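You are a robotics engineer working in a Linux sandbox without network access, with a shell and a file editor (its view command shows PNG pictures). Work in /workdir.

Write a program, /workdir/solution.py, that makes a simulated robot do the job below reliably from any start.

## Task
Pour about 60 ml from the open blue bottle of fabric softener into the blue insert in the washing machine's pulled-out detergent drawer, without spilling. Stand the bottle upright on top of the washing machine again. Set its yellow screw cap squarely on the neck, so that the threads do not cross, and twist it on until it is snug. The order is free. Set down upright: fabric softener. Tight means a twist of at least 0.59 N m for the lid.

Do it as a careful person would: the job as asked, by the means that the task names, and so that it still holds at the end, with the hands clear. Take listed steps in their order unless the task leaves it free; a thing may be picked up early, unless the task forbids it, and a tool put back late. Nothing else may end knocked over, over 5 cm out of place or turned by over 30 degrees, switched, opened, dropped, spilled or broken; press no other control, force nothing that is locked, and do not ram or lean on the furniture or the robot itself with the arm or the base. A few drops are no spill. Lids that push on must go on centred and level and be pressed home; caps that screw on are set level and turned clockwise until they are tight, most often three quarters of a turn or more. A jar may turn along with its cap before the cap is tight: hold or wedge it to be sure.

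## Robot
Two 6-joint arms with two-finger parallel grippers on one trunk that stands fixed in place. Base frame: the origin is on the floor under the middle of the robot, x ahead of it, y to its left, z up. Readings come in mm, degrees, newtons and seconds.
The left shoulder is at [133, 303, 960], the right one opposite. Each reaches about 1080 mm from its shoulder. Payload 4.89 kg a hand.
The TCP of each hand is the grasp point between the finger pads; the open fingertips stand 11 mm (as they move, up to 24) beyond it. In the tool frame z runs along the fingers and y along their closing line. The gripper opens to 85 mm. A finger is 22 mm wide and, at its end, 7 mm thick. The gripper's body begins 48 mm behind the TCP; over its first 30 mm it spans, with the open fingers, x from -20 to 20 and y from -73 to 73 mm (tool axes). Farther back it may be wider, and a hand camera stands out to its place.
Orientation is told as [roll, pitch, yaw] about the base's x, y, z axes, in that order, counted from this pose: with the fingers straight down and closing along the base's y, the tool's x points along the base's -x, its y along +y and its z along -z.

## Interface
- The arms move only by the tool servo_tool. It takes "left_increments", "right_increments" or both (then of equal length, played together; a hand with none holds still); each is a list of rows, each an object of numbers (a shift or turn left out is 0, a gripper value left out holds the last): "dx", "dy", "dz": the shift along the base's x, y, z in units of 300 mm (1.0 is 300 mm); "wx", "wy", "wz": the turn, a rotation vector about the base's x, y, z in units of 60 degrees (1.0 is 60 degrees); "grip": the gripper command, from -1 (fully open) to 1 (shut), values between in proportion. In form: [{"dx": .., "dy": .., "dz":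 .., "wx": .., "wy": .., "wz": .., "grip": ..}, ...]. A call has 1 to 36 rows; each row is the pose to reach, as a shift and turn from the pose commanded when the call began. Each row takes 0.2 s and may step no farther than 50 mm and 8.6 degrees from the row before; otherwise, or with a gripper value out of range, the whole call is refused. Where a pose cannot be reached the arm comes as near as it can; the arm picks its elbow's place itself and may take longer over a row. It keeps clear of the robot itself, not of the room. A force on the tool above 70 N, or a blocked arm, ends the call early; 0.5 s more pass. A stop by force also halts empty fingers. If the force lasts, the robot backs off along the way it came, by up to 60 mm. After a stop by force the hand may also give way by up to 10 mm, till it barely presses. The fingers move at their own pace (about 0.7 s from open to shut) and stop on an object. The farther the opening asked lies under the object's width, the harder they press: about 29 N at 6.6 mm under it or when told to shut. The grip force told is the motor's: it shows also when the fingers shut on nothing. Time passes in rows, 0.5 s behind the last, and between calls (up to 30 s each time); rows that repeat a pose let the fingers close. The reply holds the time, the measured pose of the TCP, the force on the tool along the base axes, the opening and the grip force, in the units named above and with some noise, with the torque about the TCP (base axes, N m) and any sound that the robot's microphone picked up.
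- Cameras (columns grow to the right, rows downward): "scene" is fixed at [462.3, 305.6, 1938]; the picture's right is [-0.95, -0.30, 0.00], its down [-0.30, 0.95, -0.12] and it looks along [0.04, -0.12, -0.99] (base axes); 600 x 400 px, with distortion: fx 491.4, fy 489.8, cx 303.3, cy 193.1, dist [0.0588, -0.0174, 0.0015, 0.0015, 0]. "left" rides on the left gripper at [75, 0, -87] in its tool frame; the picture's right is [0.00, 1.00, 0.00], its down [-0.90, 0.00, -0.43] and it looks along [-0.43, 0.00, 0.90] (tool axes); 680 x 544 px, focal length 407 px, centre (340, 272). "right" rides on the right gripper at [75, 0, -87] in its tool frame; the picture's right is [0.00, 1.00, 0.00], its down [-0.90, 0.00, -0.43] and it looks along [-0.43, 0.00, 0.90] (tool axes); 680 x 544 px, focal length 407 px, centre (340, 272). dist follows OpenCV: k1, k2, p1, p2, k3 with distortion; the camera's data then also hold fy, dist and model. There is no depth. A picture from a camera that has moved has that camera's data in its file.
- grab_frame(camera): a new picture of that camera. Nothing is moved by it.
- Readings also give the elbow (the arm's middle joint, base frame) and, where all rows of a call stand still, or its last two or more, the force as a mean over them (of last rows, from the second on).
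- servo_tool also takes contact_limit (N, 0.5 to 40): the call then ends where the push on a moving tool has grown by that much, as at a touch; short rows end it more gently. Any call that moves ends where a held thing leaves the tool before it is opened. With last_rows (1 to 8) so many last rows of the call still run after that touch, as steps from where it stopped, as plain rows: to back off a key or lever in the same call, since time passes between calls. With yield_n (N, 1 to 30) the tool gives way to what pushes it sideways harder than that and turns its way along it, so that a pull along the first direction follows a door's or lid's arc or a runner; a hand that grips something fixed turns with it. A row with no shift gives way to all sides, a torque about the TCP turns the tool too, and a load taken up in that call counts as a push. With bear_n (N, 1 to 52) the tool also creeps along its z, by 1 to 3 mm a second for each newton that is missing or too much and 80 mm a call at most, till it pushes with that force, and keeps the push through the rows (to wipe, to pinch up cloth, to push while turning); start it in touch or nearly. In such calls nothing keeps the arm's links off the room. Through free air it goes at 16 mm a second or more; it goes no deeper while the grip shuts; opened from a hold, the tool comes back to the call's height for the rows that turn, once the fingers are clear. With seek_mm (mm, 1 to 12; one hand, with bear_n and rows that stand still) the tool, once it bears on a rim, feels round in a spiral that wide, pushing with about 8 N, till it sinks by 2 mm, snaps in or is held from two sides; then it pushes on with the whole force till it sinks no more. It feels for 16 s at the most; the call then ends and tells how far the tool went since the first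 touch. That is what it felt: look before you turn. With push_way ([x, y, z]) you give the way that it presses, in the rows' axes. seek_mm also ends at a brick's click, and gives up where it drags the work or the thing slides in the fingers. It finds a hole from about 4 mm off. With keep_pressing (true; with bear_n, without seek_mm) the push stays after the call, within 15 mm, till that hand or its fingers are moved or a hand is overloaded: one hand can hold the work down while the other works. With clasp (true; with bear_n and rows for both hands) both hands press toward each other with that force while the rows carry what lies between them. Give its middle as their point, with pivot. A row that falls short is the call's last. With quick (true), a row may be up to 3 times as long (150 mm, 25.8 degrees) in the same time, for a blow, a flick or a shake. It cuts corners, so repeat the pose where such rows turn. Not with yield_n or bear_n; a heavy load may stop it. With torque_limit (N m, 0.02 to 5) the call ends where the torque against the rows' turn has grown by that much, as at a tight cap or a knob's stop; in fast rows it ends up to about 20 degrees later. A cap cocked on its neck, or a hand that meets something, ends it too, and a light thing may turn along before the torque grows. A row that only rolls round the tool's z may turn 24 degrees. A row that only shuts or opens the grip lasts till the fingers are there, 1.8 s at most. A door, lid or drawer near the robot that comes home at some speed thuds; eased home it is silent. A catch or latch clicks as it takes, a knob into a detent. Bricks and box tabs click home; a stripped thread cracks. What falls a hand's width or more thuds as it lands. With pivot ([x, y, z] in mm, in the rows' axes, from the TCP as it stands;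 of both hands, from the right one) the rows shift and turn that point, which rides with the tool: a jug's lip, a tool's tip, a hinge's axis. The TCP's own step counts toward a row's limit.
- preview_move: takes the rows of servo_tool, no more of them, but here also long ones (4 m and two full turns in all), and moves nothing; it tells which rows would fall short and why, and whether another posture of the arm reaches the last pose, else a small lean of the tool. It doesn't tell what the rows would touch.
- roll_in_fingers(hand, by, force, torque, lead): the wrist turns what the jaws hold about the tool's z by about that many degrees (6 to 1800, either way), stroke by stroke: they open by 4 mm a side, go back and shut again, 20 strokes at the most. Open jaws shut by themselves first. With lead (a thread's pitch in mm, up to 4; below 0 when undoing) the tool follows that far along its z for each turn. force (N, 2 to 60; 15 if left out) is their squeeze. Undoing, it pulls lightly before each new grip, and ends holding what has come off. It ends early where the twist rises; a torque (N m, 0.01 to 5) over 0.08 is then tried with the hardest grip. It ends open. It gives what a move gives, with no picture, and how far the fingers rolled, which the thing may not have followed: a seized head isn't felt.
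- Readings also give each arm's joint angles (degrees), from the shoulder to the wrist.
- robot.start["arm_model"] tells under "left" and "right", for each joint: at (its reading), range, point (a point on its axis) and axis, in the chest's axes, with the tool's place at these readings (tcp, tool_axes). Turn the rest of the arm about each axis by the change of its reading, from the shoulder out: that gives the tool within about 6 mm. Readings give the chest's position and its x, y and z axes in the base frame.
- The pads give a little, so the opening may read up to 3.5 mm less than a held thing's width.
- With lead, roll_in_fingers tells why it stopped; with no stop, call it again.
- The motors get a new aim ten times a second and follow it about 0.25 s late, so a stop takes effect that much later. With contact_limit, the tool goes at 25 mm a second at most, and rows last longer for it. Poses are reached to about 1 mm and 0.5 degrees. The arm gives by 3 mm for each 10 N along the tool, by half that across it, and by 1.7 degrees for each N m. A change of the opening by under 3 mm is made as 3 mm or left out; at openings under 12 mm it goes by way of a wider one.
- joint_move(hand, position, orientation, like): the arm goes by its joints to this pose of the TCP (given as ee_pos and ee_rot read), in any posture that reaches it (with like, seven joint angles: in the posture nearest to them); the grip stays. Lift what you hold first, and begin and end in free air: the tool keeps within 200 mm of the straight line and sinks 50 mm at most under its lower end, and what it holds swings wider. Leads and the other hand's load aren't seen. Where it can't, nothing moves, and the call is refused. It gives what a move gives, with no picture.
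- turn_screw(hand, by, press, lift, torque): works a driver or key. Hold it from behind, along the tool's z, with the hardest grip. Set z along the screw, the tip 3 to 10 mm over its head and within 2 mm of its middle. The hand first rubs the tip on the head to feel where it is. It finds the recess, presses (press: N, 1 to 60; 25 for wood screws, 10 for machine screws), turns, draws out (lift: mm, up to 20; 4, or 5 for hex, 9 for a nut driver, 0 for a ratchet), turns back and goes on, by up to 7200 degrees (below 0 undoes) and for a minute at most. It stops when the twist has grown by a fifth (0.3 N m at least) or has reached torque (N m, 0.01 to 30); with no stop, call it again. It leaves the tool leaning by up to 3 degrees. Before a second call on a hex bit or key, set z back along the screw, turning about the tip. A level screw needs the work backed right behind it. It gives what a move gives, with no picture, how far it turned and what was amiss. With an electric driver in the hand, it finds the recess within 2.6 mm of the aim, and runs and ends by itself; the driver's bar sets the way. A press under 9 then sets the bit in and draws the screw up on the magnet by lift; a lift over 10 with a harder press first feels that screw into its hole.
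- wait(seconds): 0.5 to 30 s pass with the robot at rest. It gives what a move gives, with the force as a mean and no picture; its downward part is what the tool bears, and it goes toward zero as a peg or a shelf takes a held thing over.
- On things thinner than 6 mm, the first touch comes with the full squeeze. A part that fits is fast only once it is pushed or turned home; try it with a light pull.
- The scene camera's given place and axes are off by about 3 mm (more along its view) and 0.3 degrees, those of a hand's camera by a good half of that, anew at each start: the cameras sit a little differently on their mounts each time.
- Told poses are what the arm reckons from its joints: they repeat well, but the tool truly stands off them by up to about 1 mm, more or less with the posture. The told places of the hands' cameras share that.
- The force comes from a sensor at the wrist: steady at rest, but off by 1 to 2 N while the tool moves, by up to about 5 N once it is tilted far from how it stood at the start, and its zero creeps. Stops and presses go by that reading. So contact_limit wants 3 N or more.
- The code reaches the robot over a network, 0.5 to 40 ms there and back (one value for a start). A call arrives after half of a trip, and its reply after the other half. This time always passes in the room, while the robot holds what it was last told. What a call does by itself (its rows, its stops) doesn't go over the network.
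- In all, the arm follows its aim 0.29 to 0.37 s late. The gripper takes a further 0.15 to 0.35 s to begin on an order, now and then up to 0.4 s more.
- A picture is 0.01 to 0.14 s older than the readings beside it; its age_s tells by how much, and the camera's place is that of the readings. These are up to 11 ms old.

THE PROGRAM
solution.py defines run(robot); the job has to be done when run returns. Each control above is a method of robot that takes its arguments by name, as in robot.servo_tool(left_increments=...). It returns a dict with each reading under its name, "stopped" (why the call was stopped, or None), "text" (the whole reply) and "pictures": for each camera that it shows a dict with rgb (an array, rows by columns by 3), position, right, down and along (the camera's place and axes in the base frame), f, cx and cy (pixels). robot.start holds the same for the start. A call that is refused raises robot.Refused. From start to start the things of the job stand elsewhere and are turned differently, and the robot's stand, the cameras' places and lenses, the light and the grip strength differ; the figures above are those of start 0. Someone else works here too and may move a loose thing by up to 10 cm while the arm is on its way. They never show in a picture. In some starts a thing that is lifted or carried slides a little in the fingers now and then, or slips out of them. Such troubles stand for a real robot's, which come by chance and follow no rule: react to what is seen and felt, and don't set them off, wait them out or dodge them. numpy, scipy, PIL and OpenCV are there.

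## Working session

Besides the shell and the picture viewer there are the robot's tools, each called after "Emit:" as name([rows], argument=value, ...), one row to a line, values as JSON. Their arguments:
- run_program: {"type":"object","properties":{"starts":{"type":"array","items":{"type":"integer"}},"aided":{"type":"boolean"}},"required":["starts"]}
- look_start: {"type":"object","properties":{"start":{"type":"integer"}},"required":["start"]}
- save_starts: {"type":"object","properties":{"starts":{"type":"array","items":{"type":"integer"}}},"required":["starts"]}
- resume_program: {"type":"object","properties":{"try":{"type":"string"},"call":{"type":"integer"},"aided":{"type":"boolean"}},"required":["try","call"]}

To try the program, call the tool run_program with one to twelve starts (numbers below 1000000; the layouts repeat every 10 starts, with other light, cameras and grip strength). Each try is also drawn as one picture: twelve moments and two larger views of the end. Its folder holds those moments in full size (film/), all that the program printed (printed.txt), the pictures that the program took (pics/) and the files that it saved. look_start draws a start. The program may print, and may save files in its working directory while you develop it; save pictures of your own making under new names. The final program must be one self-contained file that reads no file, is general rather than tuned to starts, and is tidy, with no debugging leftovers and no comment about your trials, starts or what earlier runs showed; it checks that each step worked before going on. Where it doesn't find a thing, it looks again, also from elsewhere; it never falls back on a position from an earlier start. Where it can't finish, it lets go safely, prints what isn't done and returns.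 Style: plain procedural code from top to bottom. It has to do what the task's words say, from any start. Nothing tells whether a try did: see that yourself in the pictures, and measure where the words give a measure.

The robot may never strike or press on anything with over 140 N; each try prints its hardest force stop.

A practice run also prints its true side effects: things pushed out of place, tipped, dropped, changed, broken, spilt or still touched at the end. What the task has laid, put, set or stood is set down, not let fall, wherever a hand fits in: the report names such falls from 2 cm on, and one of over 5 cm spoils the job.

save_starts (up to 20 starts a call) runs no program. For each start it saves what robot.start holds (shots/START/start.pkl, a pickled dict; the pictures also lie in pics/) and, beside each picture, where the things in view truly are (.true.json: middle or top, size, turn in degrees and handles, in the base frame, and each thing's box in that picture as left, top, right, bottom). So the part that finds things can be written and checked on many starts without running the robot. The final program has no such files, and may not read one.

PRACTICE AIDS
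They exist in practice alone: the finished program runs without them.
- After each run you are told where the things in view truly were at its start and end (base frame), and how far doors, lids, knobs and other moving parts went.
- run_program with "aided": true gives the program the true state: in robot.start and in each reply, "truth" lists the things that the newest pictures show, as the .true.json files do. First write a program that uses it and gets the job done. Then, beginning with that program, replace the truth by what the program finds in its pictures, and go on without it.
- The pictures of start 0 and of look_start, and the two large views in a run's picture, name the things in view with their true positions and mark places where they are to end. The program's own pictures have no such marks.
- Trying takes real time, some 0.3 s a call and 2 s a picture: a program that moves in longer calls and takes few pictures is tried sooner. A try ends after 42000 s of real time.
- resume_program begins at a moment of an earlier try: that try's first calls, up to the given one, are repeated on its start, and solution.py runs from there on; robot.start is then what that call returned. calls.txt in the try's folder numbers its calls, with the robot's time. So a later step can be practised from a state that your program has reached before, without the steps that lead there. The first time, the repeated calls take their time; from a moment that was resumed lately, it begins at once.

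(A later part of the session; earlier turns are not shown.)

```bash
cd /workdir; cat src/e_steps.py src/h_run.py
```

```text
# ---------------------------------------------------------------- finding the things

def find_machine(w):
    """Find the insert and from it the machine, looking again with the hands elsewhere while that fails."""
    pictures = w.robot.start['pictures']
    for x, y, yaw in ((330, 200, 0), (300, 330, 30), (430, 170, -25), (None, None, None)):
        inserts = [sighting for picture in pictures.values() for sighting in sightings(w, picture, 'insert')]
        for _, insert in sorted(inserts, key=lambda sighting: -sighting[0]):
            score, machine = machine_from(pictures['scene'], insert)
            if score > .62:
                w.machine, w.things['insert'] = machine, insert
                return list(pictures.values())
        if x is None:
            raise Trouble('cannot find the drawer with the insert')
        for hand in sorted(HANDS, key=lambda hand: tool_of(w, hand)[1, 3] * mirror(hand)[1], reverse=True):
            side = -mirror(hand)[1]
            go_straight(w, hand, from_above([x, side * y, 1280], side * yaw), step=40., contact_limit=15)
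        pictures = dict(zip(('scene', *HANDS), look(w, 'scene', *HANDS)))


def hover(w, hands, spot, things):
    """Bring the first of the hands that can get there to APPROACH short of a grip at the spot from above."""
    for hand, lean in [(hand, lean) for hand in hands for lean in LEANS]:
        for avoid in (body_of(w, other(hand)), busy_arm(w, hand)):
            for grip in grips_from_above(w, hand, spot, things, avoid, (lean,)):
                travel(w, hand, backed(grip, APPROACH), without(w))
                return hand, grip
    return None, None


def find(w, name, hands):
    """Look for a thing on the top, with a hand's camera from one place after another while it does not show."""
    pictures = look(w, 'scene', *hands)
    for x, y in ((150, 150), (400, 150), (400, 330), (150, 330), (280, 0), (None, None)):
        seen = best_sighting(w, pictures, name, .55)
        if seen is not None:
            w.things[name] = seen
            return True
        if x is None:
            return False
        hand, _ = hover(w, hands, place(w.machine, [[x, y, TOP + RIM + 20]])[0], without(w))
        pictures = look(w, 'scene', hand) if hand else []


def survey(w):
    """Find the machine and what stands on it. The soap is only an obstacle, so a rough place will do for it."""
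    pictures = find_machine(w) if w.machine is None else look(w, 'scene', *HANDS)
    for name in ('bottle', 'cap', 'soap'):
        seen = best_sighting(w, pictures, name, .55)
        if seen is None and name not in w.things and not find(w, name, HANDS):
            seen = best_sighting(w, pictures, name)
        if seen is not None:
            w.things[name] = seen
        if name not in w.things and name != 'soap':
            raise Trouble(f'cannot find the {name} on the machine')


def has_stayed(w, hand, name, limit):
    """Look at a thing from close by, note where it is, and tell whether that is still where it was."""
    seen = best_sighting(w, look(w, hand), name, .55)
    if seen is None:
        return False
    stayed, w.things[name] = distance(seen, w.things[name]) < limit, seen
    return stayed


def close_in(w, hands, name):
    """Bring a hand over the cap or the bottle's neck and see exactly where it is. Returns the hand and a grip."""
    for _ in range(5):
        before = w.things[name]
        hand, grip = hover(w, hands, before[:3, 3] + NECK * UP * (name == 'bottle'), without(w, name))
        if hand is None:
            raise Trouble(f'cannot reach the {name}')
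        if has_stayed(w, hand, name, 25):
            return hand, pose(w.things[name][:3, 3] - before[:3, 3]) @ grip
        if w.things[name] is before and not find(w, name, [hand]):
            break
    raise Trouble(f'cannot find the {name} on the machine')


# ---------------------------------------------------------------- handling from above

def grip_from_above(w, hand, name, grip):
    """Go down to a thing and grip it. Returns False, with the hand drawn back, if it is not as it was any more."""
    go_straight(w, hand, backed(grip, 55))
    before = w.things[name]
    width = 42.5 if name == 'bottle' else 2 * CAP_HALF if abs(grip[:3, 1] @ before[:3, 2]) > .7 else 49.5
    if has_stayed(w, hand, name, 8) and w.things[name][:3, 2] @ before[:3, 2] > .97:
        go_straight(w, hand, pose(w.things[name][:3, 3] - before[:3, 3]) @ grip, contact_limit=12)
        if abs(set_grip(w, hand, SHUT) - width) < 3.5:
            w.things[name] = pose(w.things[name][:3, 3], before[:3, :3])
            w.grip, w.lifted[hand] = np.linalg.inv(w.things[name]) @ tool_of(w, hand), name
            return True
        set_grip(w, hand, OPEN)
    go_straight(w, hand, backed(grip, APPROACH))
    return False


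def move_over_top(w, name, moves):
    """Try the first clear one of the moves (hand, grip, target) from above. Returns False if none is clear.

    The thing is barely lifted. Only the cap may be taken higher, to get past something.
    """
    things = without(w, name)
    for hand, grip, target in islice(moves, 200):
        inside = np.linalg.inv(w.things[name]) @ grip
        load, end, avoid = load_of(HULLS[name], inside, 3), target @ inside, busy_arm(w, hand)
        if room_at(w, hand, 1, [raised(end, HOP), backed(end, APPROACH)], things, load, avoid)[1].min() < 0:
            continue
        way = way_between(w, hand, 1, raised(grip, HOP), raised(end, HOP), things, load, avoid, 25.)
        if way is not None and (name == 'cap' or np.ptp(tools_for(hand, way)[:, 2, 3]) < 5):
            break
    else:
        return False
    travel(w, hand, backed(grip, APPROACH), without(w))
    make_way(w, other(hand), swept(hand, way, load))
    if grip_from_above(w, hand, name, grip):
        follow(w, hand, np.concatenate([route(tool_of(w, hand), raised(grip, HOP), step=10.), tools_for(hand, way)]))
        touch_down(w, hand, (target @ w.grip)[2, 3])
        w.things[name] = target
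        withdraw(w, hand)
    return True


# ---------------------------------------------------------------- the bottle

def either_way(bottle):
    """The two poses that the oval bottle shows alike."""
    return np.array([bottle, bottle @ standing(0, 0, 180, 0)])


def take_bottle(w):
    """Grip the standing bottle from the side, after moving it by its neck if the holder cannot get at it as it is."""
    pour = w.pour
    holder, capper = pour.holder, other(pour.holder)
    for _ in range(7):
        hand, grip = close_in(w, (capper, holder), 'bottle')
        bottles = either_way(w.things['bottle'])
        bottles = [b for b, room in zip(bottles, station_room(w, pour, bottles)) if room > -12 and leads_to_pour(w, pour, b)]
        if not bottles:
            here = w.things['bottle']
            targets = (target for station in stations(w, pour, here[:3, 3])
                       for target in sorted(either_way(station), key=lambda b: -b[:3, 0] @ here[:3, 0]))
            if not move_over_top(w, 'bottle', ((hand, grip, target) for target in targets)):
                raise Trouble('found no better place for the bottle')
            continue
        travel(w, holder, backed(bottles[0] @ SIDE_GRIP, APPROACH), without(w), pour.wrist)
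        if distance(tool_of(w, capper), backed(grip, APPROACH)) > 40:
            close_in(w, [capper], 'bottle')
        for back in (75, 0):
            has_stayed(w, capper, 'bottle', 8) or find(w, 'bottle', [capper])
            bottle = max(either_way(w.things['bottle']), key=lambda b: b[:3, 0] @ bottles[0][:3, 0])
            if distance(bottle, bottles[0]) > 10 or np.linalg.norm(difference(bottle, bottles[0])[1]) > 10:
                break
            go_straight(w, holder, backed(bottle @ SIDE_GRIP, back), step=15.)
        else:
            if grip_bottle(w):
                return
        withdraw(w, holder)
    raise Trouble('cannot get a grip on the bottle')


def grip_bottle(w):
    """Shut the holder's fingers on the standing bottle and tell whether they have it across its flat sides."""
    holder = w.pour.holder
    w.tare = load_on(w)
    w.gap = set_grip(w, holder, SHUT)
    tool = tool_of(w, holder)
    w.things['bottle'] = standing(*place(tool, [[0, 0, -SIDE_GRIP[0, 3]]])[0, :2], yaw_of(tool[:, 2:]))
    w.hold = np.linalg.inv(w.things['bottle']) @ tool
    return 55 < w.gap < 69


def held_bottle(w):
    return tool_of(w, w.pour.holder) @ np.linalg.inv(w.hold)


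def carry_bottle(w, goal):
    """Carry the upright bottle in short, slow steps. Returns False as soon as it slips or brushes against anything.

    The bottle is tapered, so a slip changes the fingers' gap. It is then taken to have sunk as far as it could.
    """
    holder = w.pour.holder
    gap, w.lifted[holder] = w.reply[holder + '_finger_gap'], 'bottle'
    go_straight(w, holder, raised(tool_of(w, holder), max(TOP + CARRY - held_bottle(w)[2, 3], 0)), step=10.)
    way = cleared_way(w, holder, goal @ w.hold, without(w, 'bottle'), w.pour.wrist, load_of(BOTTLE_HULL, w.hold, 10))
    for tool in tools_for(holder, way):
        stopped = servo(w, holder, increments(tool_of(w, holder), [tool]), contact_limit=6)
        w.things['bottle'] = held_bottle(w)
        if not is_holding(w, holder):
            raise Trouble('the bottle has slipped out')
        if stopped or not -4 < w.reply[holder + '_finger_gap'] - gap < 2.5:
            x, y, z = (np.linalg.inv(w.machine) @ held_bottle(w))[:3, 3]
            w.hold = raised(w.hold, z - (TOP if min(x, y) > 0 else INSERT_FOOT))
            return False
    return True


def stand_bottle(w):
    """Bring the bottle in the holder's grip upright, set it down toward the middle of the top and let it settle."""
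    holder = w.pour.holder
    if tilt_of(w) > 10:
        tilt_to(w, 0)
    station = next(stations(w, w.pour, place(w.machine, [[290, 240, TOP]])[0]), None)
    if station is None:
        raise Trouble('found no free place for the bottle')
    if not any(carry_bottle(w, raised(station, CARRY)) for _ in range(4)):
        raise Trouble('the bottle keeps slipping')
    touch_down(w, holder, (station @ w.hold)[2, 3])
    w.things['bottle'] = station
    set_grip(w, holder, OPEN)


def steady_bottle(w):
    """Grip the bottle again where it was set down."""
    go_straight(w, w.pour.holder, w.things['bottle'] @ SIDE_GRIP, step=10.)
    if not grip_bottle(w):
        raise Trouble('the bottle is not where it was set down')


# ---------------------------------------------------------------- the job

def put_back(w, hand):
    """Set down what a hand has lifted: the holder's bottle on a station, any other thing where it came from."""
    name = w.lifted[hand]
    if abs(tool_of(w, hand)[2, 2]) < .5:
        return stand_bottle(w)
    home = w.things[name] @ w.grip
    travel(w, hand, raised(home, HOP), without(w, name), load=load_of(HULLS[name], w.grip, 3))
    touch_down(w, hand, home[2, 3])


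def let_go(w):
    """Set down what is held and take the hands clear, the upper one first. What cannot be set down stays held."""
    for hand in sorted(HANDS, key=lambda hand: tool_of(w, hand)[2, 2]):
        try:
            if hand in w.lifted and is_holding(w, hand):
                put_back(w, hand)
            w.lifted.pop(hand, None)
            tcp = tool_of(w, hand)[:3, 3]
            if any(np.linalg.norm(place(w.things[name], hull) - tcp, axis=1).min() < 70
                   for name, hull in HULLS.items() if name in w.things):
                withdraw(w, hand)
            else:
                set_grip(w, hand, OPEN)
        except (Trouble, w.robot.Refused) as trouble:
            print(f'The {hand} hand could not let go: {trouble}.')


def stands_closed(w):
    """Whether the bottle stands where it was left, with the cap on its neck."""
    expected = raised(w.things['bottle'], RIM - CAP_SEAT)
    for camera in (other(w.pour.holder), 'scene'):
        cap = held_thing_in(*look(w, camera), 'cap', expected, lambda n: standing(*n, 0))
        if cap is not None and distance(cap, expected) < 35:
            return True
    return False


def run(robot):
    w = SimpleNamespace(robot=robot, reply=robot.start, machine=None, things={}, lifted={}, poured=0., capped=False)
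    tight = False
    for _ in range(8):
        try:
            survey(w)
            if w.poured <= DOSE - SHORTFALL:
                w.pour = choose_pour(w)
                take_bottle(w)
                pour_into_insert(w)
            else:
                ready_cap(w, (other(w.pour.holder), w.pour.holder))
                take_bottle(w)
            stand_bottle(w)
            steady_bottle(w)
            close_bottle(w)
            tight = True
        except (Trouble, robot.Refused) as trouble:
            print(f'A step failed: {trouble}.')
        let_go(w)
        if w.capped or w.lifted:
            break
    if w.poured <= DOSE - SHORTFALL:
        print(f'Not done: only about {max(w.poured, 0):.0f} of {DOSE:.0f} ml are in the insert.')
    if w.lifted:
        print(f'Not done: the {" and the ".join(w.lifted.values())} could not be set down.')
    if not tight:
        print('Not done: the cap is not screwed on tight.')
    elif not stands_closed(w):
        print('Not done: the closed bottle does not show standing where it was left.')
    else:
        print(f'Done: about {w.poured:.0f} ml poured, and the bottle stands closed on the machine.')
```

```bash
cd /workdir; cat src/f_pour.py
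```

```text
# ---------------------------------------------------------------- pouring

ML = 0.0098             # the weight of a millilitre
SENSOR = 0.138          # m from the wrist's force sensor to the TCP
SHORTFALL = 6.          # ml that may be missing from the dose
STREAM = 16.            # ml/s, a stream that can be stopped in time
TAIL = 5.               # ml that still drip while the bottle is tilted back
DELAY = 0.35            # s by which the arm follows its orders


def load_on(w):
    """What the level holder bears, in ml. It is told by the torque at the wrist, which drifts less than the force."""
    holder = w.pour.holder
    along = tool_of(w, holder)[:3, 2]
    torque = w.reply[holder + '_torque'] + np.cross(SENSOR * along, w.reply[holder + '_contact_force'])
    return torque @ np.cross(UP, along) / (SENSOR - SIDE_GRIP[0, 3] / 1000) / ML


def weigh(w, count):
    """The holder's mean load over a number of small moves, each of which leaves the sensor with another error."""
    loads = []
    for _ in range(count):
        tool = tool_of(w, w.pour.holder)
        follow(w, w.pour.holder, [raised(tool, 5), tool, tool, tool])
        loads.append(load_on(w))
    return np.mean(loads)


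def tilt_of(w):
    return tip_of(held_bottle(w))


def tilts_toward(w, tilt, pace):
    now = tilt_of(w)
    return now + (tilt - now) * eased(abs(tilt - now) / pace)


def tilt_through(w, tilts):
    """Take the bottle through these tilts, one a row, with its lip kept over the aim."""
    follow(w, w.pour.holder, [pouring_pose(w.pour, tilt) @ w.hold for tilt in tilts])


def tilt_to(w, tilt):
    tilt_through(w, tilts_toward(w, tilt, 4))


def go_watch(w):
    """Take the capper to where its camera sees the insert, or at least out of the way of the pour."""
    capper = other(w.pour.holder)
    for watch in watch_poses(w, w.pour)[0][:12]:
        way = way_to(w, capper, watch, without(w), 1, body_of(w, w.pour.holder))
        if way is not None:
            return go_along(w, capper, way)
    make_way(w, capper, pour_sweep(w.pour))


def aim_at_insert(w):
    """Aim for where the insert shows now."""
    for camera in (other(w.pour.holder), 'scene'):
        seen = best_sighting(w, look(w, camera), 'insert')
        if seen is not None:
            w.things['insert'] = seen
            if np.linalg.norm(pouring_aim(w) - w.pour.aim) > 20:
                raise Trouble('the insert is not where it was')
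            w.pour.aim = pouring_aim(w)
            return
    raise Trouble('cannot see the insert')


def has_slid(w):
    """Whether the fingers' gap has changed since the bottle's place in them was last known."""
    return abs(w.reply[w.pour.holder + '_finger_gap'] - w.gap) > .9


def check_hold(w):
    """See how the bottle sits in the fingers now, in case it has slid. The far camera is the less exact one."""
    def slid(numbers):
        return pose(SIDE_GRIP[:3, 3] + [numbers[0], 0, numbers[1]], turn([0, 1, 0], numbers[2])) @ pose(-SIDE_GRIP[:3, 3])

    tool = tool_of(w, w.pour.holder)
    for camera in (other(w.pour.holder), 'scene'):
        bottle = held_thing_in(*look(w, camera), 'lifted bottle', held_bottle(w), slid, .6)
        if bottle is not None:
            w.hold, w.gap = np.linalg.inv(bottle) @ tool, w.reply[w.pour.holder + '_finger_gap']
        if not has_slid(w):
            return
    raise Trouble('the bottle has slid in the fingers and does not show')


def line_up(w, tilt):
    """Bring the lip of the tilted bottle over the insert as both show now."""
    aim_at_insert(w)
    check_hold(w)
    tilt_to(w, tilt)


def follow_stream(w, full):
    """Keep still and count what leaves, until the stream breaks off or the dose is nearly out. Returns its rate.

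    The torque tells the whole amount, but coarsely. The force at rest tells closely how fast it grows.
    """
    before, readings = w.poured, []
    for count in range(12):
        servo(w, w.pour.holder, [{}])
        readings.append((w.reply['time_s'], w.reply[w.pour.holder + '_mean force'][2] / ML, full - load_on(w)))
        times, forces, lost = np.array(readings).T
        w.poured = np.mean(lost - forces) + forces[-1]
        rate = np.diff(forces)[-1] / np.diff(times)[-1] if count else max(w.poured - before, STREAM)
        if has_slid(w) or DOSE - TAIL - w.poured < 1.3 * rate or count > 1 and rate < 4:
            break
    return max(rate, 0.)


def pour_once(w, tilt, full):
    """Tilt the bottle so far, let it run, the last of it by time, and cut the stream. Returns the stream's rate.

    A small amount would be gone before it could be felt, so all of it is poured by time.
    """
    rise, rate = tilts_toward(w, tilt, 2.5), STREAM
    if DOSE - w.poured > 36:
        tilt_through(w, rise)
        rise, rate = [], follow_stream(w, full)
    seconds = np.clip((DOSE - TAIL - w.poured) / rate - DELAY, 0, 1.5) if rate > 4 and not has_slid(w) else 0.
    w.poured += rate * (seconds + DELAY) + TAIL
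    tilt_through(w, [*rise, *[tilt] * round(seconds / .2), tilt - 2, tilt - 4, tilt - 6])
    return rate


def pour_into_insert(w):
    """Pour what is missing from the dose, weigh how much that was, and top up while it is too little."""
    if not carry_bottle(w, pouring_pose(w.pour, 0)):
        raise Trouble('the bottle has slipped in the fingers')
    go_watch(w)
    tilt = min(91.1 - (weigh(w, 3) - w.tare - 430) / 40, 95)    # a fuller bottle runs over sooner
    safe = tilt - 22
    tilt_to(w, safe)
    full = weigh(w, 14) + w.poured
    for _ in range(8):
        line_up(w, safe)
        before = w.poured
        rate = pour_once(w, tilt, full)
        tilt_to(w, safe)
        w.poured = full - weigh(w, 14)
        if w.poured > DOSE - SHORTFALL:
            return
        rate *= (w.poured - before) / (DOSE - before)
        tilt += np.clip(1.9 - rate / 10, 0, 1.3)                # the weaker the stream was, the farther next time
    raise Trouble('too little comes out of the bottle')
```

```bash
cd /workdir; cat src/b_see.py src/g_cap.py
```

```text
# ---------------------------------------------------------------- seeing

# For each thing: range of hue, least saturation, least brightness, height of its frame, and its outline.
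# The standing bottle mirrors the white top, so that its foot shows slimmer than when it is lifted.
BOTTLE_HEAD = np.vstack([rings([(MOUTH, 21.8, 21.8)]), rings([(150, 55, 30.7), (170, 54, 30.8)], 1.3)])
LOOKS = {
    'bottle': ((216, 250), .40, .03, TOP,
               np.vstack([BOTTLE_HEAD, rings([(2, 49.5, 19), (40, 51.5, 21), (130, 54.6, 28.5)], 1.3)])),
    'lifted bottle': ((216, 250), .40, .03, TOP, np.vstack([BOTTLE_HEAD, rings([(0, 52, 29), (10, 56, 33)], 1.3)])),
    'cap': ((33, 64), .50, .10, TOP + CAP_HALF, rings([(-18, 24.4, 24.4), (15, 24.5, 24.5), (18, 23, 23)], count=40)),
    'soap': ((85, 160), .18, .10, TOP, rings([(2, 29, 29), (128, 28.5, 28.5)])),
    'insert': ((190, 216), .30, .08, INSERT_FOOT, rings([(12, 54, 54), (50, 55, 55)], 3.5, 32)),
}
COMPASS = rings([(0, 1, 1)], count=32)[:, :2].T


def project(picture, points):
    offset = np.asarray(points) - picture['position']
    depth = np.maximum(offset @ picture['along'], 1.)
    x, y = (np.clip(offset @ picture[axis] / depth, -1.5, 1.5) for axis in ('right', 'down'))
    k1, k2, p1, p2, k3 = picture.get('dist', np.zeros(5))
    r2 = x * x + y * y
    gain = 1 + r2 * (k1 + r2 * (k2 + r2 * k3))
    x, y = x * gain + 2 * p1 * x * y + p2 * (r2 + 2 * x * x), y * gain + p1 * (r2 + 2 * y * y) + 2 * p2 * x * y
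    return np.stack([picture['cx'] + picture['f'] * x, picture['cy'] + picture.get('fy', picture['f']) * y], -1)


def on_level(picture, pixel, z):
    """The point at height z that a pixel shows, lens distortion aside."""
    x, y = (np.asarray(pixel) - [picture['cx'], picture['cy']]) / picture['f']
    ray = x * np.array(picture['right']) + y * np.array(picture['down']) + picture['along']
    return picture['position'] + ray * (z - picture['position'][2]) / ray[2]


def pixels_per_mm(picture, point):
    return picture['f'] / max((point - np.array(picture['position'])) @ picture['along'], 30.)


def outline_mask(picture, points, grow=0):
    mask = np.zeros(picture['rgb'].shape[:2], np.uint8)
    cv2.fillConvexPoly(mask, cv2.convexHull(np.round(project(picture, points)).astype(np.int32)), 1)
    return cv2.dilate(mask, np.ones((2 * grow + 1, 2 * grow + 1), np.uint8)) > 0


def hsv_of(picture):
    smooth = cv2.GaussianBlur(np.asarray(picture['rgb'], np.float32) / 255, (3, 3), 0)
    return cv2.split(cv2.cvtColor(smooth, cv2.COLOR_RGB2HSV))


def without_specks(mask):
    return cv2.morphologyEx(mask.astype(np.uint8), cv2.MORPH_OPEN, np.ones((3, 3), np.uint8)) > 0


def colour_mask(picture, name):
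    (low, high), least_saturation, least_value = LOOKS[name][:3]
    hue, saturation, value = hsv_of(picture)
    return without_specks((hue > low) & (hue < high) & (saturation > least_saturation) & (value > least_value))


def vivid_part(picture, blob, share):
    """The yellow pixels in and beside a blob whose colour is at least this share as strong as the blob's.

    That takes in the cap's wall where it looks pale, but not its tinted shadow or its reflection on the fingers.
    """
    hue, saturation, value = hsv_of(picture)
    span = 1 + 2 * int(np.sqrt(blob.sum()) / 4)
    strength = saturation * value * (hue > 30) * (hue < 66) * cv2.dilate(blob.astype(np.uint8), np.ones((span, span)))
    return without_specks(strength > share * np.percentile(strength[blob], 90))


def fit_outline(picture, mask, shape, frame_for, guesses):
    """Fit a shape's convex outline to a mask. frame_for makes the shape's pose from the numbers sought.

    Returns the pose and the share of the outline that agrees with the mask.
    """
    hull = cv2.convexHull(np.argwhere(mask)[:, ::-1].astype(np.int32))[:, 0]
    reach = hull @ COMPASS
    tips = hull[reach.argmax(0)]
    whole = ((tips > 1) & (tips < np.array(mask.shape[::-1]) - 2)).all(1)

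    def misfit(numbers):
        return whole * ((project(picture, place(frame_for(numbers), shape)) @ COMPASS).max(0) - reach.max(0) - .5)

    rough = [least_squares(misfit, guess, loss='soft_l1', f_scale=2., max_nfev=25).x for guess in guesses]
    best = min((least_squares(misfit, start, loss='cauchy', max_nfev=25) for start in rough), key=lambda fit: fit.cost)
    frame = frame_for(best.x)
    tolerance = 1.2 + 1.5 * pixels_per_mm(picture, place(frame, shape).mean(0))
    return frame, np.mean(whole & (np.abs(best.fun) < tolerance))


def plausible(w, name, frame):
    """Whether a thing of this kind can be at this place."""
    if w.machine is None:
        return np.hypot(*frame[:2, 3]) < 1200
    x, y = (np.linalg.inv(w.machine) @ frame)[:2, 3]
    return (20 < x < 200 and -150 < y < 20) if name == 'insert' else (0 < x < 800 and 0 < y < 500)


def cap_from(w, picture, blob, x, y):
    """The pose and fit of a cap at rest: its outline tells if it lies, and its dark inside which end is open."""
    def fitted(tip, yaws):
        """The camera's place is least sure along its view, so the fit may shift by some mm that way."""
        frame, share = fit_outline(picture, whole, LOOKS['cap'][4],
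                                   lambda n: pose(7 * np.tanh(n[3] / 7) * along) @ resting(*n[:2], n[2] * (tip > 0), tip),
                                   [(x, y, yaw, 0) for yaw in yaws])
        return pose((resting(x, y, 0, tip)[2, 3] - frame[2, 3]) / along[2] * along) @ frame, share

    along, value, whole = np.array(picture['along']), hsv_of(picture)[2], vivid_part(picture, blob, .32)
    if not whole.any():
        return resting(x, y), 0.
    on_end, lying = fitted(0, [0]), fitted(90, [0, 60, 120])
    cap, share = lying if lying[1] > on_end[1] + .12 else on_end
    facing = cap[:3, 2] @ (picture['position'] - cap[:3, 3]) / distance(cap, pose(picture['position']))
    end = outline_mask(picture, place(cap, rings([(np.sign(facing) * CAP_HALF, 15, 15)])))
    if end.any() and abs(facing) > .28:
        reverse = (np.median(value[end]) < .45 * np.percentile(value[blob], 90)) == (facing > 0)
    else:
        reverse = w.things.get('cap', cap)[:3, 2] @ cap[:3, 2] < 0
    return cap @ pose([0, 0, 0], turn([1, 0, 0], 180 * reverse)), share


def sightings(w, picture, name):
    """Poses at which a picture shows the thing, each with the share of its outline that fits, the best first."""
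    foot, shape = LOOKS[name][3:]
    mask = colour_mask(picture, name)
    if name == 'cap' and 'bottle' in w.things:
        mask &= ~outline_mask(picture, place(w.things['bottle'], LOOKS['bottle'][4]), 2)
    middle = foot + .6 * shape[:, 2].max()
    scale = picture['f'] / max(picture['position'][2] - middle, 100.)
    bridge = 1 + 2 * int(scale * (40 if name == 'soap' else 4))
    count, labels, _, _ = cv2.connectedComponentsWithStats(cv2.dilate(mask.astype(np.uint8), np.ones((bridge, bridge))))
    found = []
    for label in range(1, count):
        blob = mask & (labels == label)
        if blob.sum() < 40:
            continue
        x, y, _ = on_level(picture, np.argwhere(blob).mean(0)[::-1], middle)
        if blob.sum() < .15 * outline_mask(picture, place(standing(x, y, 0, foot), shape)).sum():
            continue
        guesses = [(x, y, yaw) for yaw in {'bottle': (0, 60, 120), 'insert': (0, 30, 60)}.get(name, (0,))]
        frame, share = (cap_from(w, picture, blob, x, y) if name == 'cap'
                        else fit_outline(picture, blob, shape, lambda n: standing(*n, foot), guesses))
        if share > .4 and plausible(w, name, frame):
            found.append((share, frame))
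    return sorted(found, key=lambda sighting: -sighting[0])


def machine_from(picture, insert):
    """The machine's frame and how well it fits, from the front and left edges of its top beside the insert."""
    span = np.arange(-700., 700., 2.)
    x, y = np.meshgrid(insert[0, 3] + span, insert[1, 3] + span)
    pixels = project(picture, np.stack([x, y, np.full_like(x, TOP)], -1)).astype(np.float32)
    _, saturation, value = hsv_of(picture)
    white = np.log(value * (1 - saturation) + .05)
    plan = cv2.remap(white, pixels[..., 0], pixels[..., 1], cv2.INTER_LINEAR, borderValue=np.nan)
    front, left = np.arange(10., 560., 14.), np.arange(10., 460., 14.)
    edge = np.vstack([np.column_stack([front, 0 * front]), np.column_stack([0 * left, left])])
    inward = np.repeat([[0., 8.], [8., 0.]], [len(front), len(left)], 0)
    corners = -np.mgrid[70:146:4, -112:1:4].reshape(2, -1).T
    best = (-1., None)
    for yaw in np.arange(0., 360., 1.5):
        axes = turn(UP, yaw)[:2, :2]
        inner, outer = (np.round(((corners[:, None] + edge + k * inward) @ axes.T - span[0]) / 2).astype(int)
                        for k in (1, -1))
        step = plan[inner[..., 1], inner[..., 0]] - plan[outer[..., 1], outer[..., 0]]
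        score = np.nan_to_num(np.tanh(step / .4)).mean(1)
        if score.max() > best[0]:
            best = (score.max(), standing(*(insert[:2, 3] + axes @ corners[score.argmax()]), yaw, 0))
    return best


def best_sighting(w, pictures, name, least=.4):
    found = [sighting for picture in pictures for sighting in sightings(w, picture, name) if sighting[0] > least]
    return max(found, key=lambda sighting: sighting[0])[1] if found else None


def mouth_in(picture, bottle):
    """The middle of the bottle's mouth, from the edge of the dark disc that it shows; None if there is no such disc."""
    ring, radii = rings([(0, 1, 1)], count=60), np.arange(14., 29., .2)
    centre = place(bottle, [[0, 0, MOUTH]])[0]
    brightness = np.log(hsv_of(picture)[2] + .1)
    for _ in range(2):
        pixels = project(picture, centre + ring[:, None] * radii[:, None]).astype(np.float32)
        profile = cv2.remap(brightness, pixels[..., 0], pixels[..., 1], cv2.INTER_LINEAR)
        edge = (centre + ring * radii[3:-3][(profile[:, 6:] - profile[:, :-6]).argmax(1), None])[:, :2]
        fit = least_squares(lambda n: np.linalg.norm(edge - n[:2], axis=1) - n[2], [*centre[:2], 21.],
                            loss='cauchy', f_scale=.3)
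        centre[:2] = fit.x[:2]
    return centre if np.mean(np.abs(fit.fun) < .8) > .6 and abs(fit.x[2] - 21.3) < 1.8 else None


def held_thing_in(picture, name, expected, frame_for, least=.45):
    """The pose of a thing near its expected pose, with the three freedoms of frame_for; None if it is not there."""
    shape = LOOKS[name][4]
    grow = int(25 * pixels_per_mm(picture, place(expected, shape).mean(0)))
    mask = colour_mask(picture, name) & outline_mask(picture, place(expected, shape), grow)
    if name == 'cap' and mask.any():
        mask = vivid_part(picture, mask, .45)
    if mask.sum() < 200:
        return None
    frame, share = fit_outline(picture, mask, shape, lambda n: expected @ frame_for(n), [np.zeros(3)])
    return frame if share > least else None


# ---------------------------------------------------------------- the cap

def cap_in_hand(w, picture):
    """See where the cap sits in the capper's fingers and return its pose."""
    capper = other(w.pour.holder)
    tool = tool_of(w, capper)
    cap = held_thing_in(picture, 'cap', tool @ np.linalg.inv(w.grip), pose)
    if cap is None or not is_holding(w, capper):
        raise Trouble('the cap is not in the hand')
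    w.grip = np.linalg.inv(cap) @ tool
    return cap


def ready_cap(w, hands):
    """Right and shift the cap until the capper can take it from straight above. Returns that grip."""
    for _ in range(9):
        hand, grip = close_in(w, hands, 'cap')
        if hand != w.pour.holder and grip[2, 2] < -.99 and tip_of(w.things['cap']) < 45:
            return grip
        if move_over_top(w, 'cap', cap_moves(w, hands)):
            continue
        if is_holding(w, w.pour.holder):
            break
        hand, grip = close_in(w, hands, 'bottle')
        if not move_over_top(w, 'bottle', [(hand, grip, target) for target in out_of_the_way(w, hands)]):
            break
    raise Trouble('cannot stand the cap upright within reach')


def take_cap(w):
    capper = other(w.pour.holder)
    for _ in range(4):
        grip = ready_cap(w, [capper])
        if grip_from_above(w, capper, 'cap', grip):
            go_straight(w, capper, backed(grip, APPROACH))
            return cap_in_hand(w, *look(w, capper))
    raise Trouble('cannot get a grip on the cap')


def bring_cap(w):
    """Carry the held cap to just above and beside the neck, so that the hand's camera sees both. Returns the pose."""
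    capper, holder, things = other(w.pour.holder), body_of(w, w.pour.holder), without(w, 'cap')
    load, rim = load_of(CAP_HULL, w.grip, 10), w.things['bottle'][:3, 3] + RIM * UP
    for grip in grips_from_above(w, capper, rim, without(w, 'bottle', 'cap'), holder):
        beside = grip @ pose([-35, 0, SHORT - w.grip[2, 3] - CAP_HALF - 35])
        way = way_to(w, capper, beside, things, 1, holder, load, 30.)
        if way is not None:
            go_along(w, capper, way)
            return beside
    raise Trouble('found no way to bring the cap over the neck')


def seat_cap(w, beside, seek):
    """Lower the held cap over the neck, level and centred, and tell whether it has sunk down to the thread."""
    capper = other(w.pour.holder)
    picture, = look(w, capper)
    cap, bottle = cap_in_hand(w, picture), best_sighting(w, [picture], 'bottle')
    mouths = [mouth_in(picture, guess) for guess in (w.things['bottle'], bottle) if guess is not None]
    mouth = next((mouth for mouth in mouths if mouth is not None), None)
    if mouth is None and bottle is None:
        raise Trouble('cannot see the bottle under the cap')
    rim = bottle[:3, 3] + RIM * UP if mouth is None else mouth + (RIM - MOUTH) * UP
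    over = pose(rim + (CAP_HALF + 6) * UP - cap[:3, 3]) @ pose(tool_of(w, capper)[:3, 3], beside[:3, :3])
    follow(w, capper, route(tool_of(w, capper), raised(over, 15), over, step=10.))
    go_straight(w, capper, over)
    for options in ({}, {'seek_mm': seek}):
        servo(w, capper, [{}] * 18, bear_n=8, **options)
        if cap_in_hand(w, *look(w, capper))[2, 3] < rim[2] - CAP_SEAT + 12:
            w.capped = True
            del w.lifted[capper]
            return True
    return False


def tighten_cap(w):
    """Screw the seated cap down. Tell whether it ran freely at first, as on a true thread, and bears a twist now."""
    capper, rolled = other(w.pour.holder), 0.
    slip = SHORT - w.grip[2, 3]
    if abs(slip) > 6:
        set_grip(w, capper, OPEN)
        go_straight(w, capper, raised(tool_of(w, capper), slip), step=10.)
        w.grip = raised(w.grip, slip)
    for _ in range(2):
        w.reply = w.robot.roll_in_fingers(hand=capper, by=540, force=25, torque=TWIST, lead=3)
        rolled += w.reply['fingers rolled']
        if w.reply['stopped']:
            break
    if abs(set_grip(w, capper, SHUT) - 49) > 4:
        w.capped = False
        raise Trouble('the cap has come off the neck')
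    if rolled < 150:
        return False
    slack = w.reply[capper + '_torque'][2]
    for _ in range(20):
        servo(w, capper, [{'wz': -.5 / 60}] * 3)
        if w.reply[capper + '_torque'][2] - slack > TWIST - .1:
            return True
    return False


def close_bottle(w):
    """Fit the cap on the bottle that the holder steadies. If it does not take, lift it off and fit it again."""
    capper = other(w.pour.holder)
    take_cap(w)
    beside = bring_cap(w)
    for seek in (4, 6, 8, 10):
        if seat_cap(w, beside, seek):
            if tighten_cap(w):
                return
            w.reply = w.robot.roll_in_fingers(hand=capper, by=-720, force=25, lead=-3)
            set_grip(w, capper, SHUT)
        tool = tool_of(w, capper)
        go_straight(w, capper, raised(tool, beside[2, 3] - tool[2, 3]), step=10., contact_limit=10)
        w.capped, w.lifted[capper] = False, 'cap'
        go_straight(w, capper, beside)
    raise Trouble('the cap does not take the thread')
```

```bash
cd /workdir; cat src/c_plan.py; cat dev/trace.py; cat dev/log.sh; ls runs | tail -12
```

```text
# ---------------------------------------------------------------- planning

TILTS = np.arange(0., 111., 5.)
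APPROACH = 125.         # a hand starts this far from its grip
CARRY = 25.             # the holder carries the bottle this high over the top,
HOP = 19.               # and a hand from above moves a thing this high over it
LEANS = (0, 10, -10, 20, -20, 35, -35, 45, -45)     # a hand from above may lean to reach farther or past an obstacle


def room_for(w, hand, joints, things, load=(), avoid=None):
    """The clearance at each row of joints, also from the spheres to avoid."""
    room = clearance(w, hand, joints, things, load)
    return room if avoid is None else np.fmin(room, sphere_gap(arm_spheres(hand, joints, load), avoid))


def room_at(w, hand, wrist, tools, things, load=(), avoid=None):
    """The joints for tool poses and the clearance at each."""
    joints = joints_for(hand, tools, wrist)
    return joints, room_for(w, hand, joints, things, load, avoid)


def stays_clear(room):
    """Whether the room along a way is enough: as much as at its ends, and growing if it begins in a tight place."""
    least = max(min(0, room[0], room[-1]), -15)
    return np.all(room >= np.minimum(least, room[0] + 2 * np.arange(len(room))) - 3)


def way_between(w, hand, wrist, start, goal, things, load=(), avoid=None, step=45.):
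    """Rows of joints that take the tool from start to goal straight, over the things or by a point aside. Else None."""
    def detours():
        yield []
        for height in (1050, 1190, 1270):
            yield [raised(end, height - end[2, 3]) for end in (start, goal) if end[2, 3] < height - 10]
        shifts = sorted(np.mgrid[-240:241:80, -240:241:80, 0:241:80].reshape(3, -1).T, key=np.linalg.norm)
        points = np.array([pose(shift) for shift in shifts]) @ between(start, goal, [.5])
        yield from points[room_at(w, hand, wrist, points, things, load, avoid)[1] > 5][:30, None]

    for detour in detours():
        joints, room = room_at(w, hand, wrist, [start, *route(start, *detour, goal, step=step)], things, load, avoid)
        if np.abs(np.diff(joints, axis=0)).max() < 40 and stays_clear(room):
            return joints[1:]
    return None


def joint_route(hand, a, b):
    """Rows of joints on the straight line from a to b, so close together that the tool can step from one to the next."""
    tools = tools_for(hand, np.linspace(a, b, 21))
    steps = np.linalg.norm([difference(*pair) for pair in zip(tools, tools[1:])], axis=2) / [44, 7.5]
    return a + np.outer(eased(20 * steps.max()), b - a)


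def joint_way(w, hand, goal, things, avoid):
    """Rows of joints that take an empty hand to the goal's joints by way of one of many scattered postures. Else None.

    If the wrist has to change to its other posture, it does so there, by its bend alone.
    """
    def is_clear(a, b):
        return stays_clear(room_for(w, hand, np.linspace(a, b, 3 + int(np.abs(b - a).max() / 3)), things, (), avoid))

    start, rng = joints_of(w, hand)[0], np.random.default_rng(0)
    if room_for(w, hand, goal[None], things, (), avoid)[0] < -15:
        return None
    firsts = start + rng.random((4000, 1)) * (goal - start) + rng.normal(0, [30, 25, 25, 50, 35, 50], (4000, 6))
    firsts[:, 4] = np.sign(start[4]) * (np.abs(firsts[:, 4]) if start[4] * goal[4] > 0 else 32)
    seconds = firsts * [1, 1, 1, 1, np.sign(start[4] * goal[4]), 1]
    room = np.minimum(*(room_for(w, hand, joints, things, (), avoid) for joints in (firsts, seconds)))
    length = (np.abs(firsts - start) + np.abs(goal - seconds)) @ [3, 3, 2, 1, 1, .5]
    for k in np.argsort(length):
        if room[k] > 25 and is_clear(goal, seconds[k]) and is_clear(start, firsts[k]):
            return np.vstack([joint_route(hand, start, firsts[k]), seconds[k], joint_route(hand, seconds[k], goal)])
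    return None


def way_to(w, hand, goal, things, wrist, avoid, load=(), step=45.):
    """Rows of joints that take a hand from where it is to a goal, a load without swinging it. None if there are none."""
    way = None
    if wrist_of(w, hand) == wrist:
        way = way_between(w, hand, wrist, tool_of(w, hand), goal, things, load, avoid, step)
    if way is None and not load:
        way = joint_way(w, hand, joints_for(hand, goal, wrist)[0], things, avoid)
    return way


def grips_from_above(w, hand, spot, things, avoid=None, leans=(0,), least=0, yaws=range(0, 360, 15)):
    """Clear poses for gripping at a spot from above, the most comfortable first."""
    for lean in leans:
        grips = backed(np.array([from_above(spot, yaw, lean) for yaw in yaws]), SHORT)
        joints, room = room_at(w, hand, 1, grips, things, (), avoid)
        room = np.minimum(room, room_at(w, hand, 1, backed(grips, APPROACH), things, (), avoid)[1])
        order = np.argsort(np.abs(joints[:, 5]) / 10 - np.minimum(room, 10))
        yield from grips[order][room[order] >= least]


def pouring_pose(pour, tilt):
    """The bottle's pose at a tilt, with its lip over the aim."""
    axes = turn(UP, pour.yaw) @ turn([1, 0, 0], -pour.side * tilt)
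    lip = np.r_[pour.aim[:2] - 8 * pour.side * turn(UP, pour.yaw)[:2, 1], np.interp(tilt, TILTS, pour.heights)]
    return pose(lip - axes @ [0, 21 * pour.side, RIM], axes)


def pouring_aim(w):
    """The middle of that part of the insert which is not under the machine's front."""
    x, y = (np.linalg.inv(w.machine) @ w.things['insert'])[:2, 3]
    return place(w.machine, [[x, min(y, (y - 58) / 2), 0]])[0]


def pour_options(w, holder):
    """Ways for a hand to pour, each with the lowest lip heights that keep everything clear, the best first."""
    load, things, options = load_of(BOTTLE_HULL, SIDE_GRIP, 16), without(w, 'bottle'), []
    for yaw in yaw_of(w.machine) + np.arange(0, 360, 15):
        for side, wrist in ((1, -1), (-1, -1), (1, 1), (-1, 1)):
            pour = SimpleNamespace(holder=holder, wrist=wrist, yaw=yaw, side=side, aim=pouring_aim(w), heights=0 * TILTS)
            bottles = np.array([pouring_pose(pour, tilt) for tilt in TILTS])
            pour.heights += np.interp(TILTS, [0, 40], [TOP + CARRY, 825]) - place(bottles, BOTTLE_HULL)[..., 2].min(1)
            for _ in range(12):
                tools = bottles @ SIDE_GRIP
                tools[:, 2, 3] += pour.heights
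                joints = joints_for(holder, tools, wrist)
                if not np.abs(joints[0, 5]) < 90:
                    break
                room = clearance(w, holder, joints, things, load)
                if room.min() >= 0:
                    pour.heights[TILTS >= 85] = pour.heights[TILTS >= 85].max()
                    pour.heights = np.maximum.accumulate(pour.heights[::-1])[::-1]
                    pour.cost = pour.heights[-1] + np.abs(joints[:, 2] - 100).max() - min(np.abs(joints[:, 4]).min(), 45)
                    options.append(pour)
                    break
                pour.heights += 8 * (room < 0)
    return sorted(options, key=lambda option: option.cost)


def station_room(w, pour, bottles):
    """For bottles standing so, the room for the holder to grip them from the side and the capper from above."""
    capper, things = other(pour.holder), without(w, 'bottle')
    shoulder = SHOULDER * mirror(capper)
    necks = np.array([from_above(foot + RIM * UP, np.degrees(np.arctan2(*(foot - shoulder)[1::-1])))
                      for foot in bottles[:, :3, 3]])
    room = np.full(len(bottles), 30.)
    for back in (0, APPROACH):
        holding = joints_for(pour.holder, backed(bottles @ SIDE_GRIP, back), pour.wrist)
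        capping = joints_for(capper, backed(necks, back), 1)
        room = np.min([room, clearance(w, pour.holder, holding, things), clearance(w, capper, capping, things),
                       sphere_gap(arm_spheres(pour.holder, holding), arm_spheres(capper, capping))], 0)
    for frame in things.values():
        room = np.minimum(room, np.linalg.norm(bottles[:, :2, 3] - frame[:2, 3], axis=1) - 125)
    return np.nan_to_num(room, nan=-1000.)


def leads_to_pour(w, pour, bottle):
    """Whether the holder can carry the bottle between this place and the insert."""
    return way_between(w, pour.holder, pour.wrist, raised(bottle, CARRY) @ SIDE_GRIP, pouring_pose(pour, 0) @ SIDE_GRIP,
                       without(w, 'bottle'), load_of(BOTTLE_HULL, SIDE_GRIP, 10)) is not None


def stations(w, pour, near, reaches=((0,), LEANS, ())):
    """Places well within the top where the holder can stand the bottle and the capper close it, the best first.

    They leave the capper room to take the cap with one of the given sets of leans; an empty set asks for none.
    """
    bottles = np.array([w.machine @ standing(x, y, yaw) for x in range(90, 491, 40) for y in range(120, 341, 36)
                        for yaw in range(0, 360, 15)])
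    room = station_room(w, pour, bottles)
    twist = np.degrees(np.arccos(np.clip(bottles[:, :3, 0] @ turn(UP, pour.yaw)[:, 0], -1, 1)))
    order = np.argsort(np.linalg.norm(bottles[:, :2, 3] - near[:2], axis=1) / 25 + twist / 6 - room)
    for leans in reaches:
        for bottle in bottles[order][room[order] >= 0][:100]:
            holder = arm_spheres(pour.holder, joints_for(pour.holder, bottle @ SIDE_GRIP, pour.wrist))
            grips = grips_from_above(w, other(pour.holder), w.things['cap'][:3, 3],
                                     dict(without(w, 'cap'), bottle=bottle), holder, leans, least=3)
            if (not leans or next(grips, None) is not None) and leads_to_pour(w, pour, bottle):
                yield bottle


def pour_sweep(pour):
    joints = joints_for(pour.holder, [pouring_pose(pour, tilt) @ SIDE_GRIP for tilt in TILTS[::2]], pour.wrist)
    return swept(pour.holder, joints, load_of(BOTTLE_HULL, SIDE_GRIP, 25))


def watch_poses(w, pour):
    """Poses clear of the pouring arm from which the capper sees the insert and the tilted bottle, and what each costs.

    A pose costs more the more of them is outside the picture or hidden, and the higher it is.
    """
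    bottle = pouring_pose(pour, 70)
    tools = np.array([pose(pour.aim, from_above(pour.aim, yaw)[:3, :3]) for yaw in range(0, 360, 30)])
    shifts = np.tile(np.eye(4), (324, 1, 1))
    shifts[:, :3, 3] = np.mgrid[-240:241:60, -240:241:60, 1030:1271:80].reshape(3, -1).T
    tools = (shifts[:, None] @ tools).reshape(-1, 4, 4)
    cameras = tools @ HAND_CAMERA
    sights = np.vstack([place(bottle, LOOKS['lifted bottle'][4][::3]), place(w.things['insert'], LOOKS['insert'][4][::3])])
    x, y, depth = place(np.linalg.inv(cameras), sights).T
    x, y = np.abs(x / depth), y / depth
    shown = (x < .78) & (y > -.6) & (y < np.where(x < .3, .45, .1))      # the fingers fill the lower corners
    behind_front = np.maximum((np.linalg.inv(w.machine) @ cameras)[:, 1, 3] + 20, 0)
    behind_holder = np.maximum(-(np.linalg.inv(bottle) @ cameras)[:, 0, 3] - 80, 0)
    aslant = np.linalg.norm(cameras[:, :2, 3] - pour.aim[:2], axis=1)
    cost = 1500 * (1 - shown.mean(0)) + 2 * behind_front + behind_holder + (aslant + tools[:, 2, 3] - 1030) / 2
    best = np.argsort(cost)[:400]
    best = best[room_at(w, other(pour.holder), 1, tools[best], without(w, 'bottle'), (), pour_sweep(pour))[1] >= 5]
    return tools[best], cost[best]


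def choose_pour(w):
    """The holder and its way of pouring: the best that has a station on the top to go with it."""
    options = [option for hand in HANDS for option in pour_options(w, hand)[:8]]
    for pour in options:
        pour.cost += min([*watch_poses(w, pour)[1], 600]) / 4
    for leans in ((0,), LEANS, ()):
        for pour in sorted(options, key=lambda option: option.cost):
            if next(stations(w, pour, pour.aim, [leans]), None) is not None:
                return pour
    raise Trouble('found no way to reach both the bottle and the insert')


def cap_grips(w, hands, cap, leans, least=0):
    """Each hand's clear grips on a resting cap. A lying one is taken round its wall or across its ends."""
    yaws = yaw_of(cap[:, 2:]) + np.arange(0, 360, 90) if lies(cap) else range(0, 360, 15)
    return [(hand, grip) for hand in hands
            for grip in grips_from_above(w, hand, cap[:3, 3], without(w, 'cap'), busy_arm(w, hand), leans, least, yaws)]


def readiness(w, hands, cap):
    """A score for a resting cap: being upright counts most, then whether the next step is within reach."""
    if tip_of(cap) < 45:
        next_step = cap_grips(w, [other(w.pour.holder)], cap, (0,), 10)
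    else:
        next_step = [grip for _, grip in cap_grips(w, hands, cap, (45, -45), 2)
                     if not lies(cap) or grip[:3, 2] @ cap[:3, 2] < -.5]
    return (2 if next_step else bool(cap_grips(w, hands, cap, (0,), 5))) - round(tip_of(cap) / 30)


def free_spots(w, name):
    """Points well within the top that have room round them for the named thing."""
    spots = place(w.machine, [[x, y, TOP] for x in range(120, 481, 60) for y in range(120, 361, 80)])
    return [spot for spot in spots
            if all(np.hypot(*(spot - frame[:3, 3])[:2]) > 118 for frame in without(w, name).values())]


def cap_moves(w, hands):
    """Moves (hand, grip, target) of the cap that leave it readier than it is, the best first.

    A hand that takes the cap leaning by 45 degrees and sets it down leaning the other way gives it a quarter turn.
    """
    cap, things, scores, moves = w.things['cap'], without(w, 'cap'), {}, []
    now = readiness(w, hands, cap)
    for hand in hands:
        shifts = [(lean, lean) for lean in LEANS if cap_grips(w, [hand], cap, (lean,))][:2]
        for lean, end_lean in shifts + ([(45, -45), (-45, 45)] if tip_of(cap) > 45 else []):
            ends = [end for spot in free_spots(w, 'cap') for end in grips_from_above(
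                w, hand, spot + CAP_HALF * UP, things, busy_arm(w, hand), (end_lean,), 0, range(0, 360, 30))]
            for (_, grip), end in product(cap_grips(w, [hand], cap, (lean,))[:4], ends):
                target = end @ np.linalg.inv(grip) @ cap
                target[2, 3] = TOP + (CAP_RADIUS if lies(target) else CAP_HALF)
                key = tuple(target[:3, 2:].round(1).flat)
                if key not in scores:
                    scores[key] = readiness(w, hands, target)
                if scores[key] > now:
                    effort = np.linalg.norm(difference(grip, end), axis=1) @ [1, 2] + 3 * abs(lean)
                    effort += 500 * abs(grip[:3, 1] @ cap[:3, 2])       # its ends give a poor hold
                    moves.append((effort - 2000 * scores[key], hand, grip, target))
    return [move[1:] for move in sorted(moves, key=lambda move: move[0])]


def out_of_the_way(w, hands):
    """Places for the bottle, those first that leave the hands the most grips on the cap."""
    def grips_left(bottle):
        imagined = SimpleNamespace(**{**vars(w), 'things': dict(w.things, bottle=bottle)})
        return len(cap_grips(imagined, hands, w.things['cap'], LEANS))

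    places = [pose(spot, w.things['bottle'][:3, :3]) for spot in free_spots(w, 'bottle')]
    return sorted((bottle for bottle in places if distance(bottle, w.things['bottle']) > 70), key=grips_left, reverse=True)




# ======== development tracing (not part of the final program)
import functools, time as _time
np.set_printoptions(precision=1, suppress=True, linewidth=220)
_W = {}
def _fmt(v):
    if isinstance(v, np.ndarray) and v.shape == (4, 4): return '<%s yaw %.0f%s>' % (v[:3, 3], yaw_of(v), ' axis %s' % v[:3, 2] if v[2, 2] < .9 else '')
    if isinstance(v, tuple): return '(' + ', '.join(map(_fmt, v)) + ')'
    if isinstance(v, SimpleNamespace): return '%s yaw %.0f side %d wrist %d aim %s lip %.0f' % (v.holder, v.yaw, v.side, v.wrist, v.aim[:2], v.heights[-1])
    if isinstance(v, list): return '[%d]' % len(v)
    if isinstance(v, (float, np.floating)): return '%.3f' % v
    return str(v)
def _truth():
    return ' '.join('%s%s/%s/%s' % (t['name'][:3], t['centre'], t.get('yaw'), t.get('tilt')) for t in _W.get('truth', []) if t['name'] in ('lid', 'fabric softener'))
def _trace(name, extra=None):
    f = globals()[name]
    @functools.wraps(f)
    def g(*a, **k):
        if a and isinstance(a[0], SimpleNamespace) and hasattr(a[0], 'reply'): _W['w'] = a[0]
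        w = _W['w']
        try:
            r = f(*a, **k)
        except Exception as e:
            print('%6.1f %s FAILED %r' % (w.reply['time_s'], name, e)); raise
        print('%6.1f %s %s -> %s %s' % (w.reply['time_s'], name, [x for x in a if isinstance(x, str)] or '', _fmt(r), extra(w, a) if extra else ''))
        return r
    globals()[name] = g
_look = look
def look(w, *cameras):
    out = []
    for c in cameras:
        r = w.robot.grab_frame(camera=c); _W['truth'] = r.get('truth', []); out.append(r['pictures'][c])
    return out
_servo = servo
def servo(w, hand, rows, **o):
    r = _servo(w, hand, rows, **o)
    if r or 'bear_n' in o or 'sound' in w.reply['text'] or 'heard' in w.reply['text']:
        print('%6.1f   servo %s %s p %s F %s gap %s | %s' % (w.reply['time_s'], hand, o, w.reply[hand + '_ee_pos'], w.reply.get(hand + '_mean force', w.reply[hand + '_contact_force']), w.reply[hand + '_finger_gap'], ' / '.join(l[:110] for l in w.reply['text'].split('\n') if not l.startswith(('left_', 'right_', 'time', 'chest')) and 'joints allow' not in l)))
    return r
_fit = fit_outline
def fit_outline(*a):
    r = _fit(*a); _W['share'] = r[1]; return r
_trace('survey', lambda w, a: {k: _fmt(v) for k, v in w.things.items()})
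_trace('has_stayed', lambda w, a: _fmt(w.things[a[2]]) + ' share %.2f ' % _W.get('share', 0) + _truth())
_trace('check_hold', lambda w, a: 'share %.2f lip error %s' % (_W['share'], place(SIDE_GRIP @ np.linalg.inv(w.hold), [[0, 0, RIM]])[0] - [0, 0, RIM]) + _truth())
_trace('aim_at_insert', lambda w, a: _fmt(w.things['insert']) + ' share %.2f' % _W['share'])
_trace('cap_in_hand', lambda w, a: 'share %.2f ' % _W['share'] + _truth())
_trace('set_grip', lambda w, a: w.reply[a[1] + '_grasp_force'] if a[2] > 0 else '')
_trace('tighten_cap', lambda w, a: (w.reply['left_torque'], w.reply['right_torque'], w.reply[other(w.pour.holder) + '_ee_pos']))
_trace('follow_stream', lambda w, a: 'tilt %.2f poured %.1f' % (tilt_of(w), w.poured))
_trace('pour_once', lambda w, a: 'asked %.2f poured %.1f real %.0f' % (a[1], w.poured, _time.time() % 1e5))
_trace('weigh', lambda w, a: 'tilt %.1f tare %.0f gap %.1f' % (tilt_of(w), w.tare, w.reply[w.pour.holder + '_finger_gap']))
_trace('seat_cap', lambda w, a: 'mouth ' + _fmt(_W.get('mouth')))
_mouth = mouth_in
def mouth_in(*a):
    r = _mouth(*a); _W['mouth'] = r if r is not None else _W.get('mouth'); return r
for _n in ('carry_bottle', 'pour_into_insert', 'choose_pour', 'find', 'move_over_top', 'take_bottle', 'stand_bottle', 'take_cap', 'put_back'): _trace(_n)
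_lo = load_on
def load_on(w):
    r = _lo(w); h = w.pour.holder
    if hasattr(w, 'hold') and tilt_of(w) > 80: print('%6.1f   still tilt %.2f F %.1f W %.1f' % (w.reply['time_s'], tilt_of(w), w.reply.get(h + '_mean force', [0, 0, 0])[2] / ML, r))
    return r
_stand = stand_bottle
def stand_bottle(w):
    look(w, other(w.pour.holder)); _stand(w)
_weigh = weigh
_FZ = []
_lo2 = load_on
def load_on(w):
    _FZ.append(w.reply.get(w.pour.holder + '_mean force', [0, 0, 0])[2] / ML); return _lo2(w)
def weigh(w, count):
    r = _weigh(w, count)
    if count > 5:
        slid = lambda n: pose(SIDE_GRIP[:3, 3] + [n[0], 0, n[1]], turn([0, 1, 0], n[2])) @ pose(-SIDE_GRIP[:3, 3])
        e = tool_of(w, w.pour.holder) @ np.linalg.inv(SIDE_GRIP); b = held_thing_in(*look(w, other(w.pour.holder)), 'lifted bottle', e, slid)
        print('       DIAG force %.1f sd %.0f' % (np.mean(_FZ[-count:]), np.std(_FZ[-count:])), 'share %.2f' % _W['share'], 'com/lip', None if b is None else (place(np.linalg.inv(e) @ b, [[0, 0, 60], [0, 0, RIM]]) - [[0, 0, 60], [0, 0, RIM]]).round(1).tolist())
    return r
#!/bin/bash
cut -c1-300 /workdir/runs/$1/printed.txt | sed -e 's/stopped in row.*asked.*//; s/.insert.*.bottle/bottle/' | grep -v "set_grip.*-> 8[45]" | cut -c1-${2:-200}
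030_start26
031_start26
032_start35
033_start38
033_start47
034_start40
034_start41
034_start42
035_start53
035_start54
035_start56
035_start59
```

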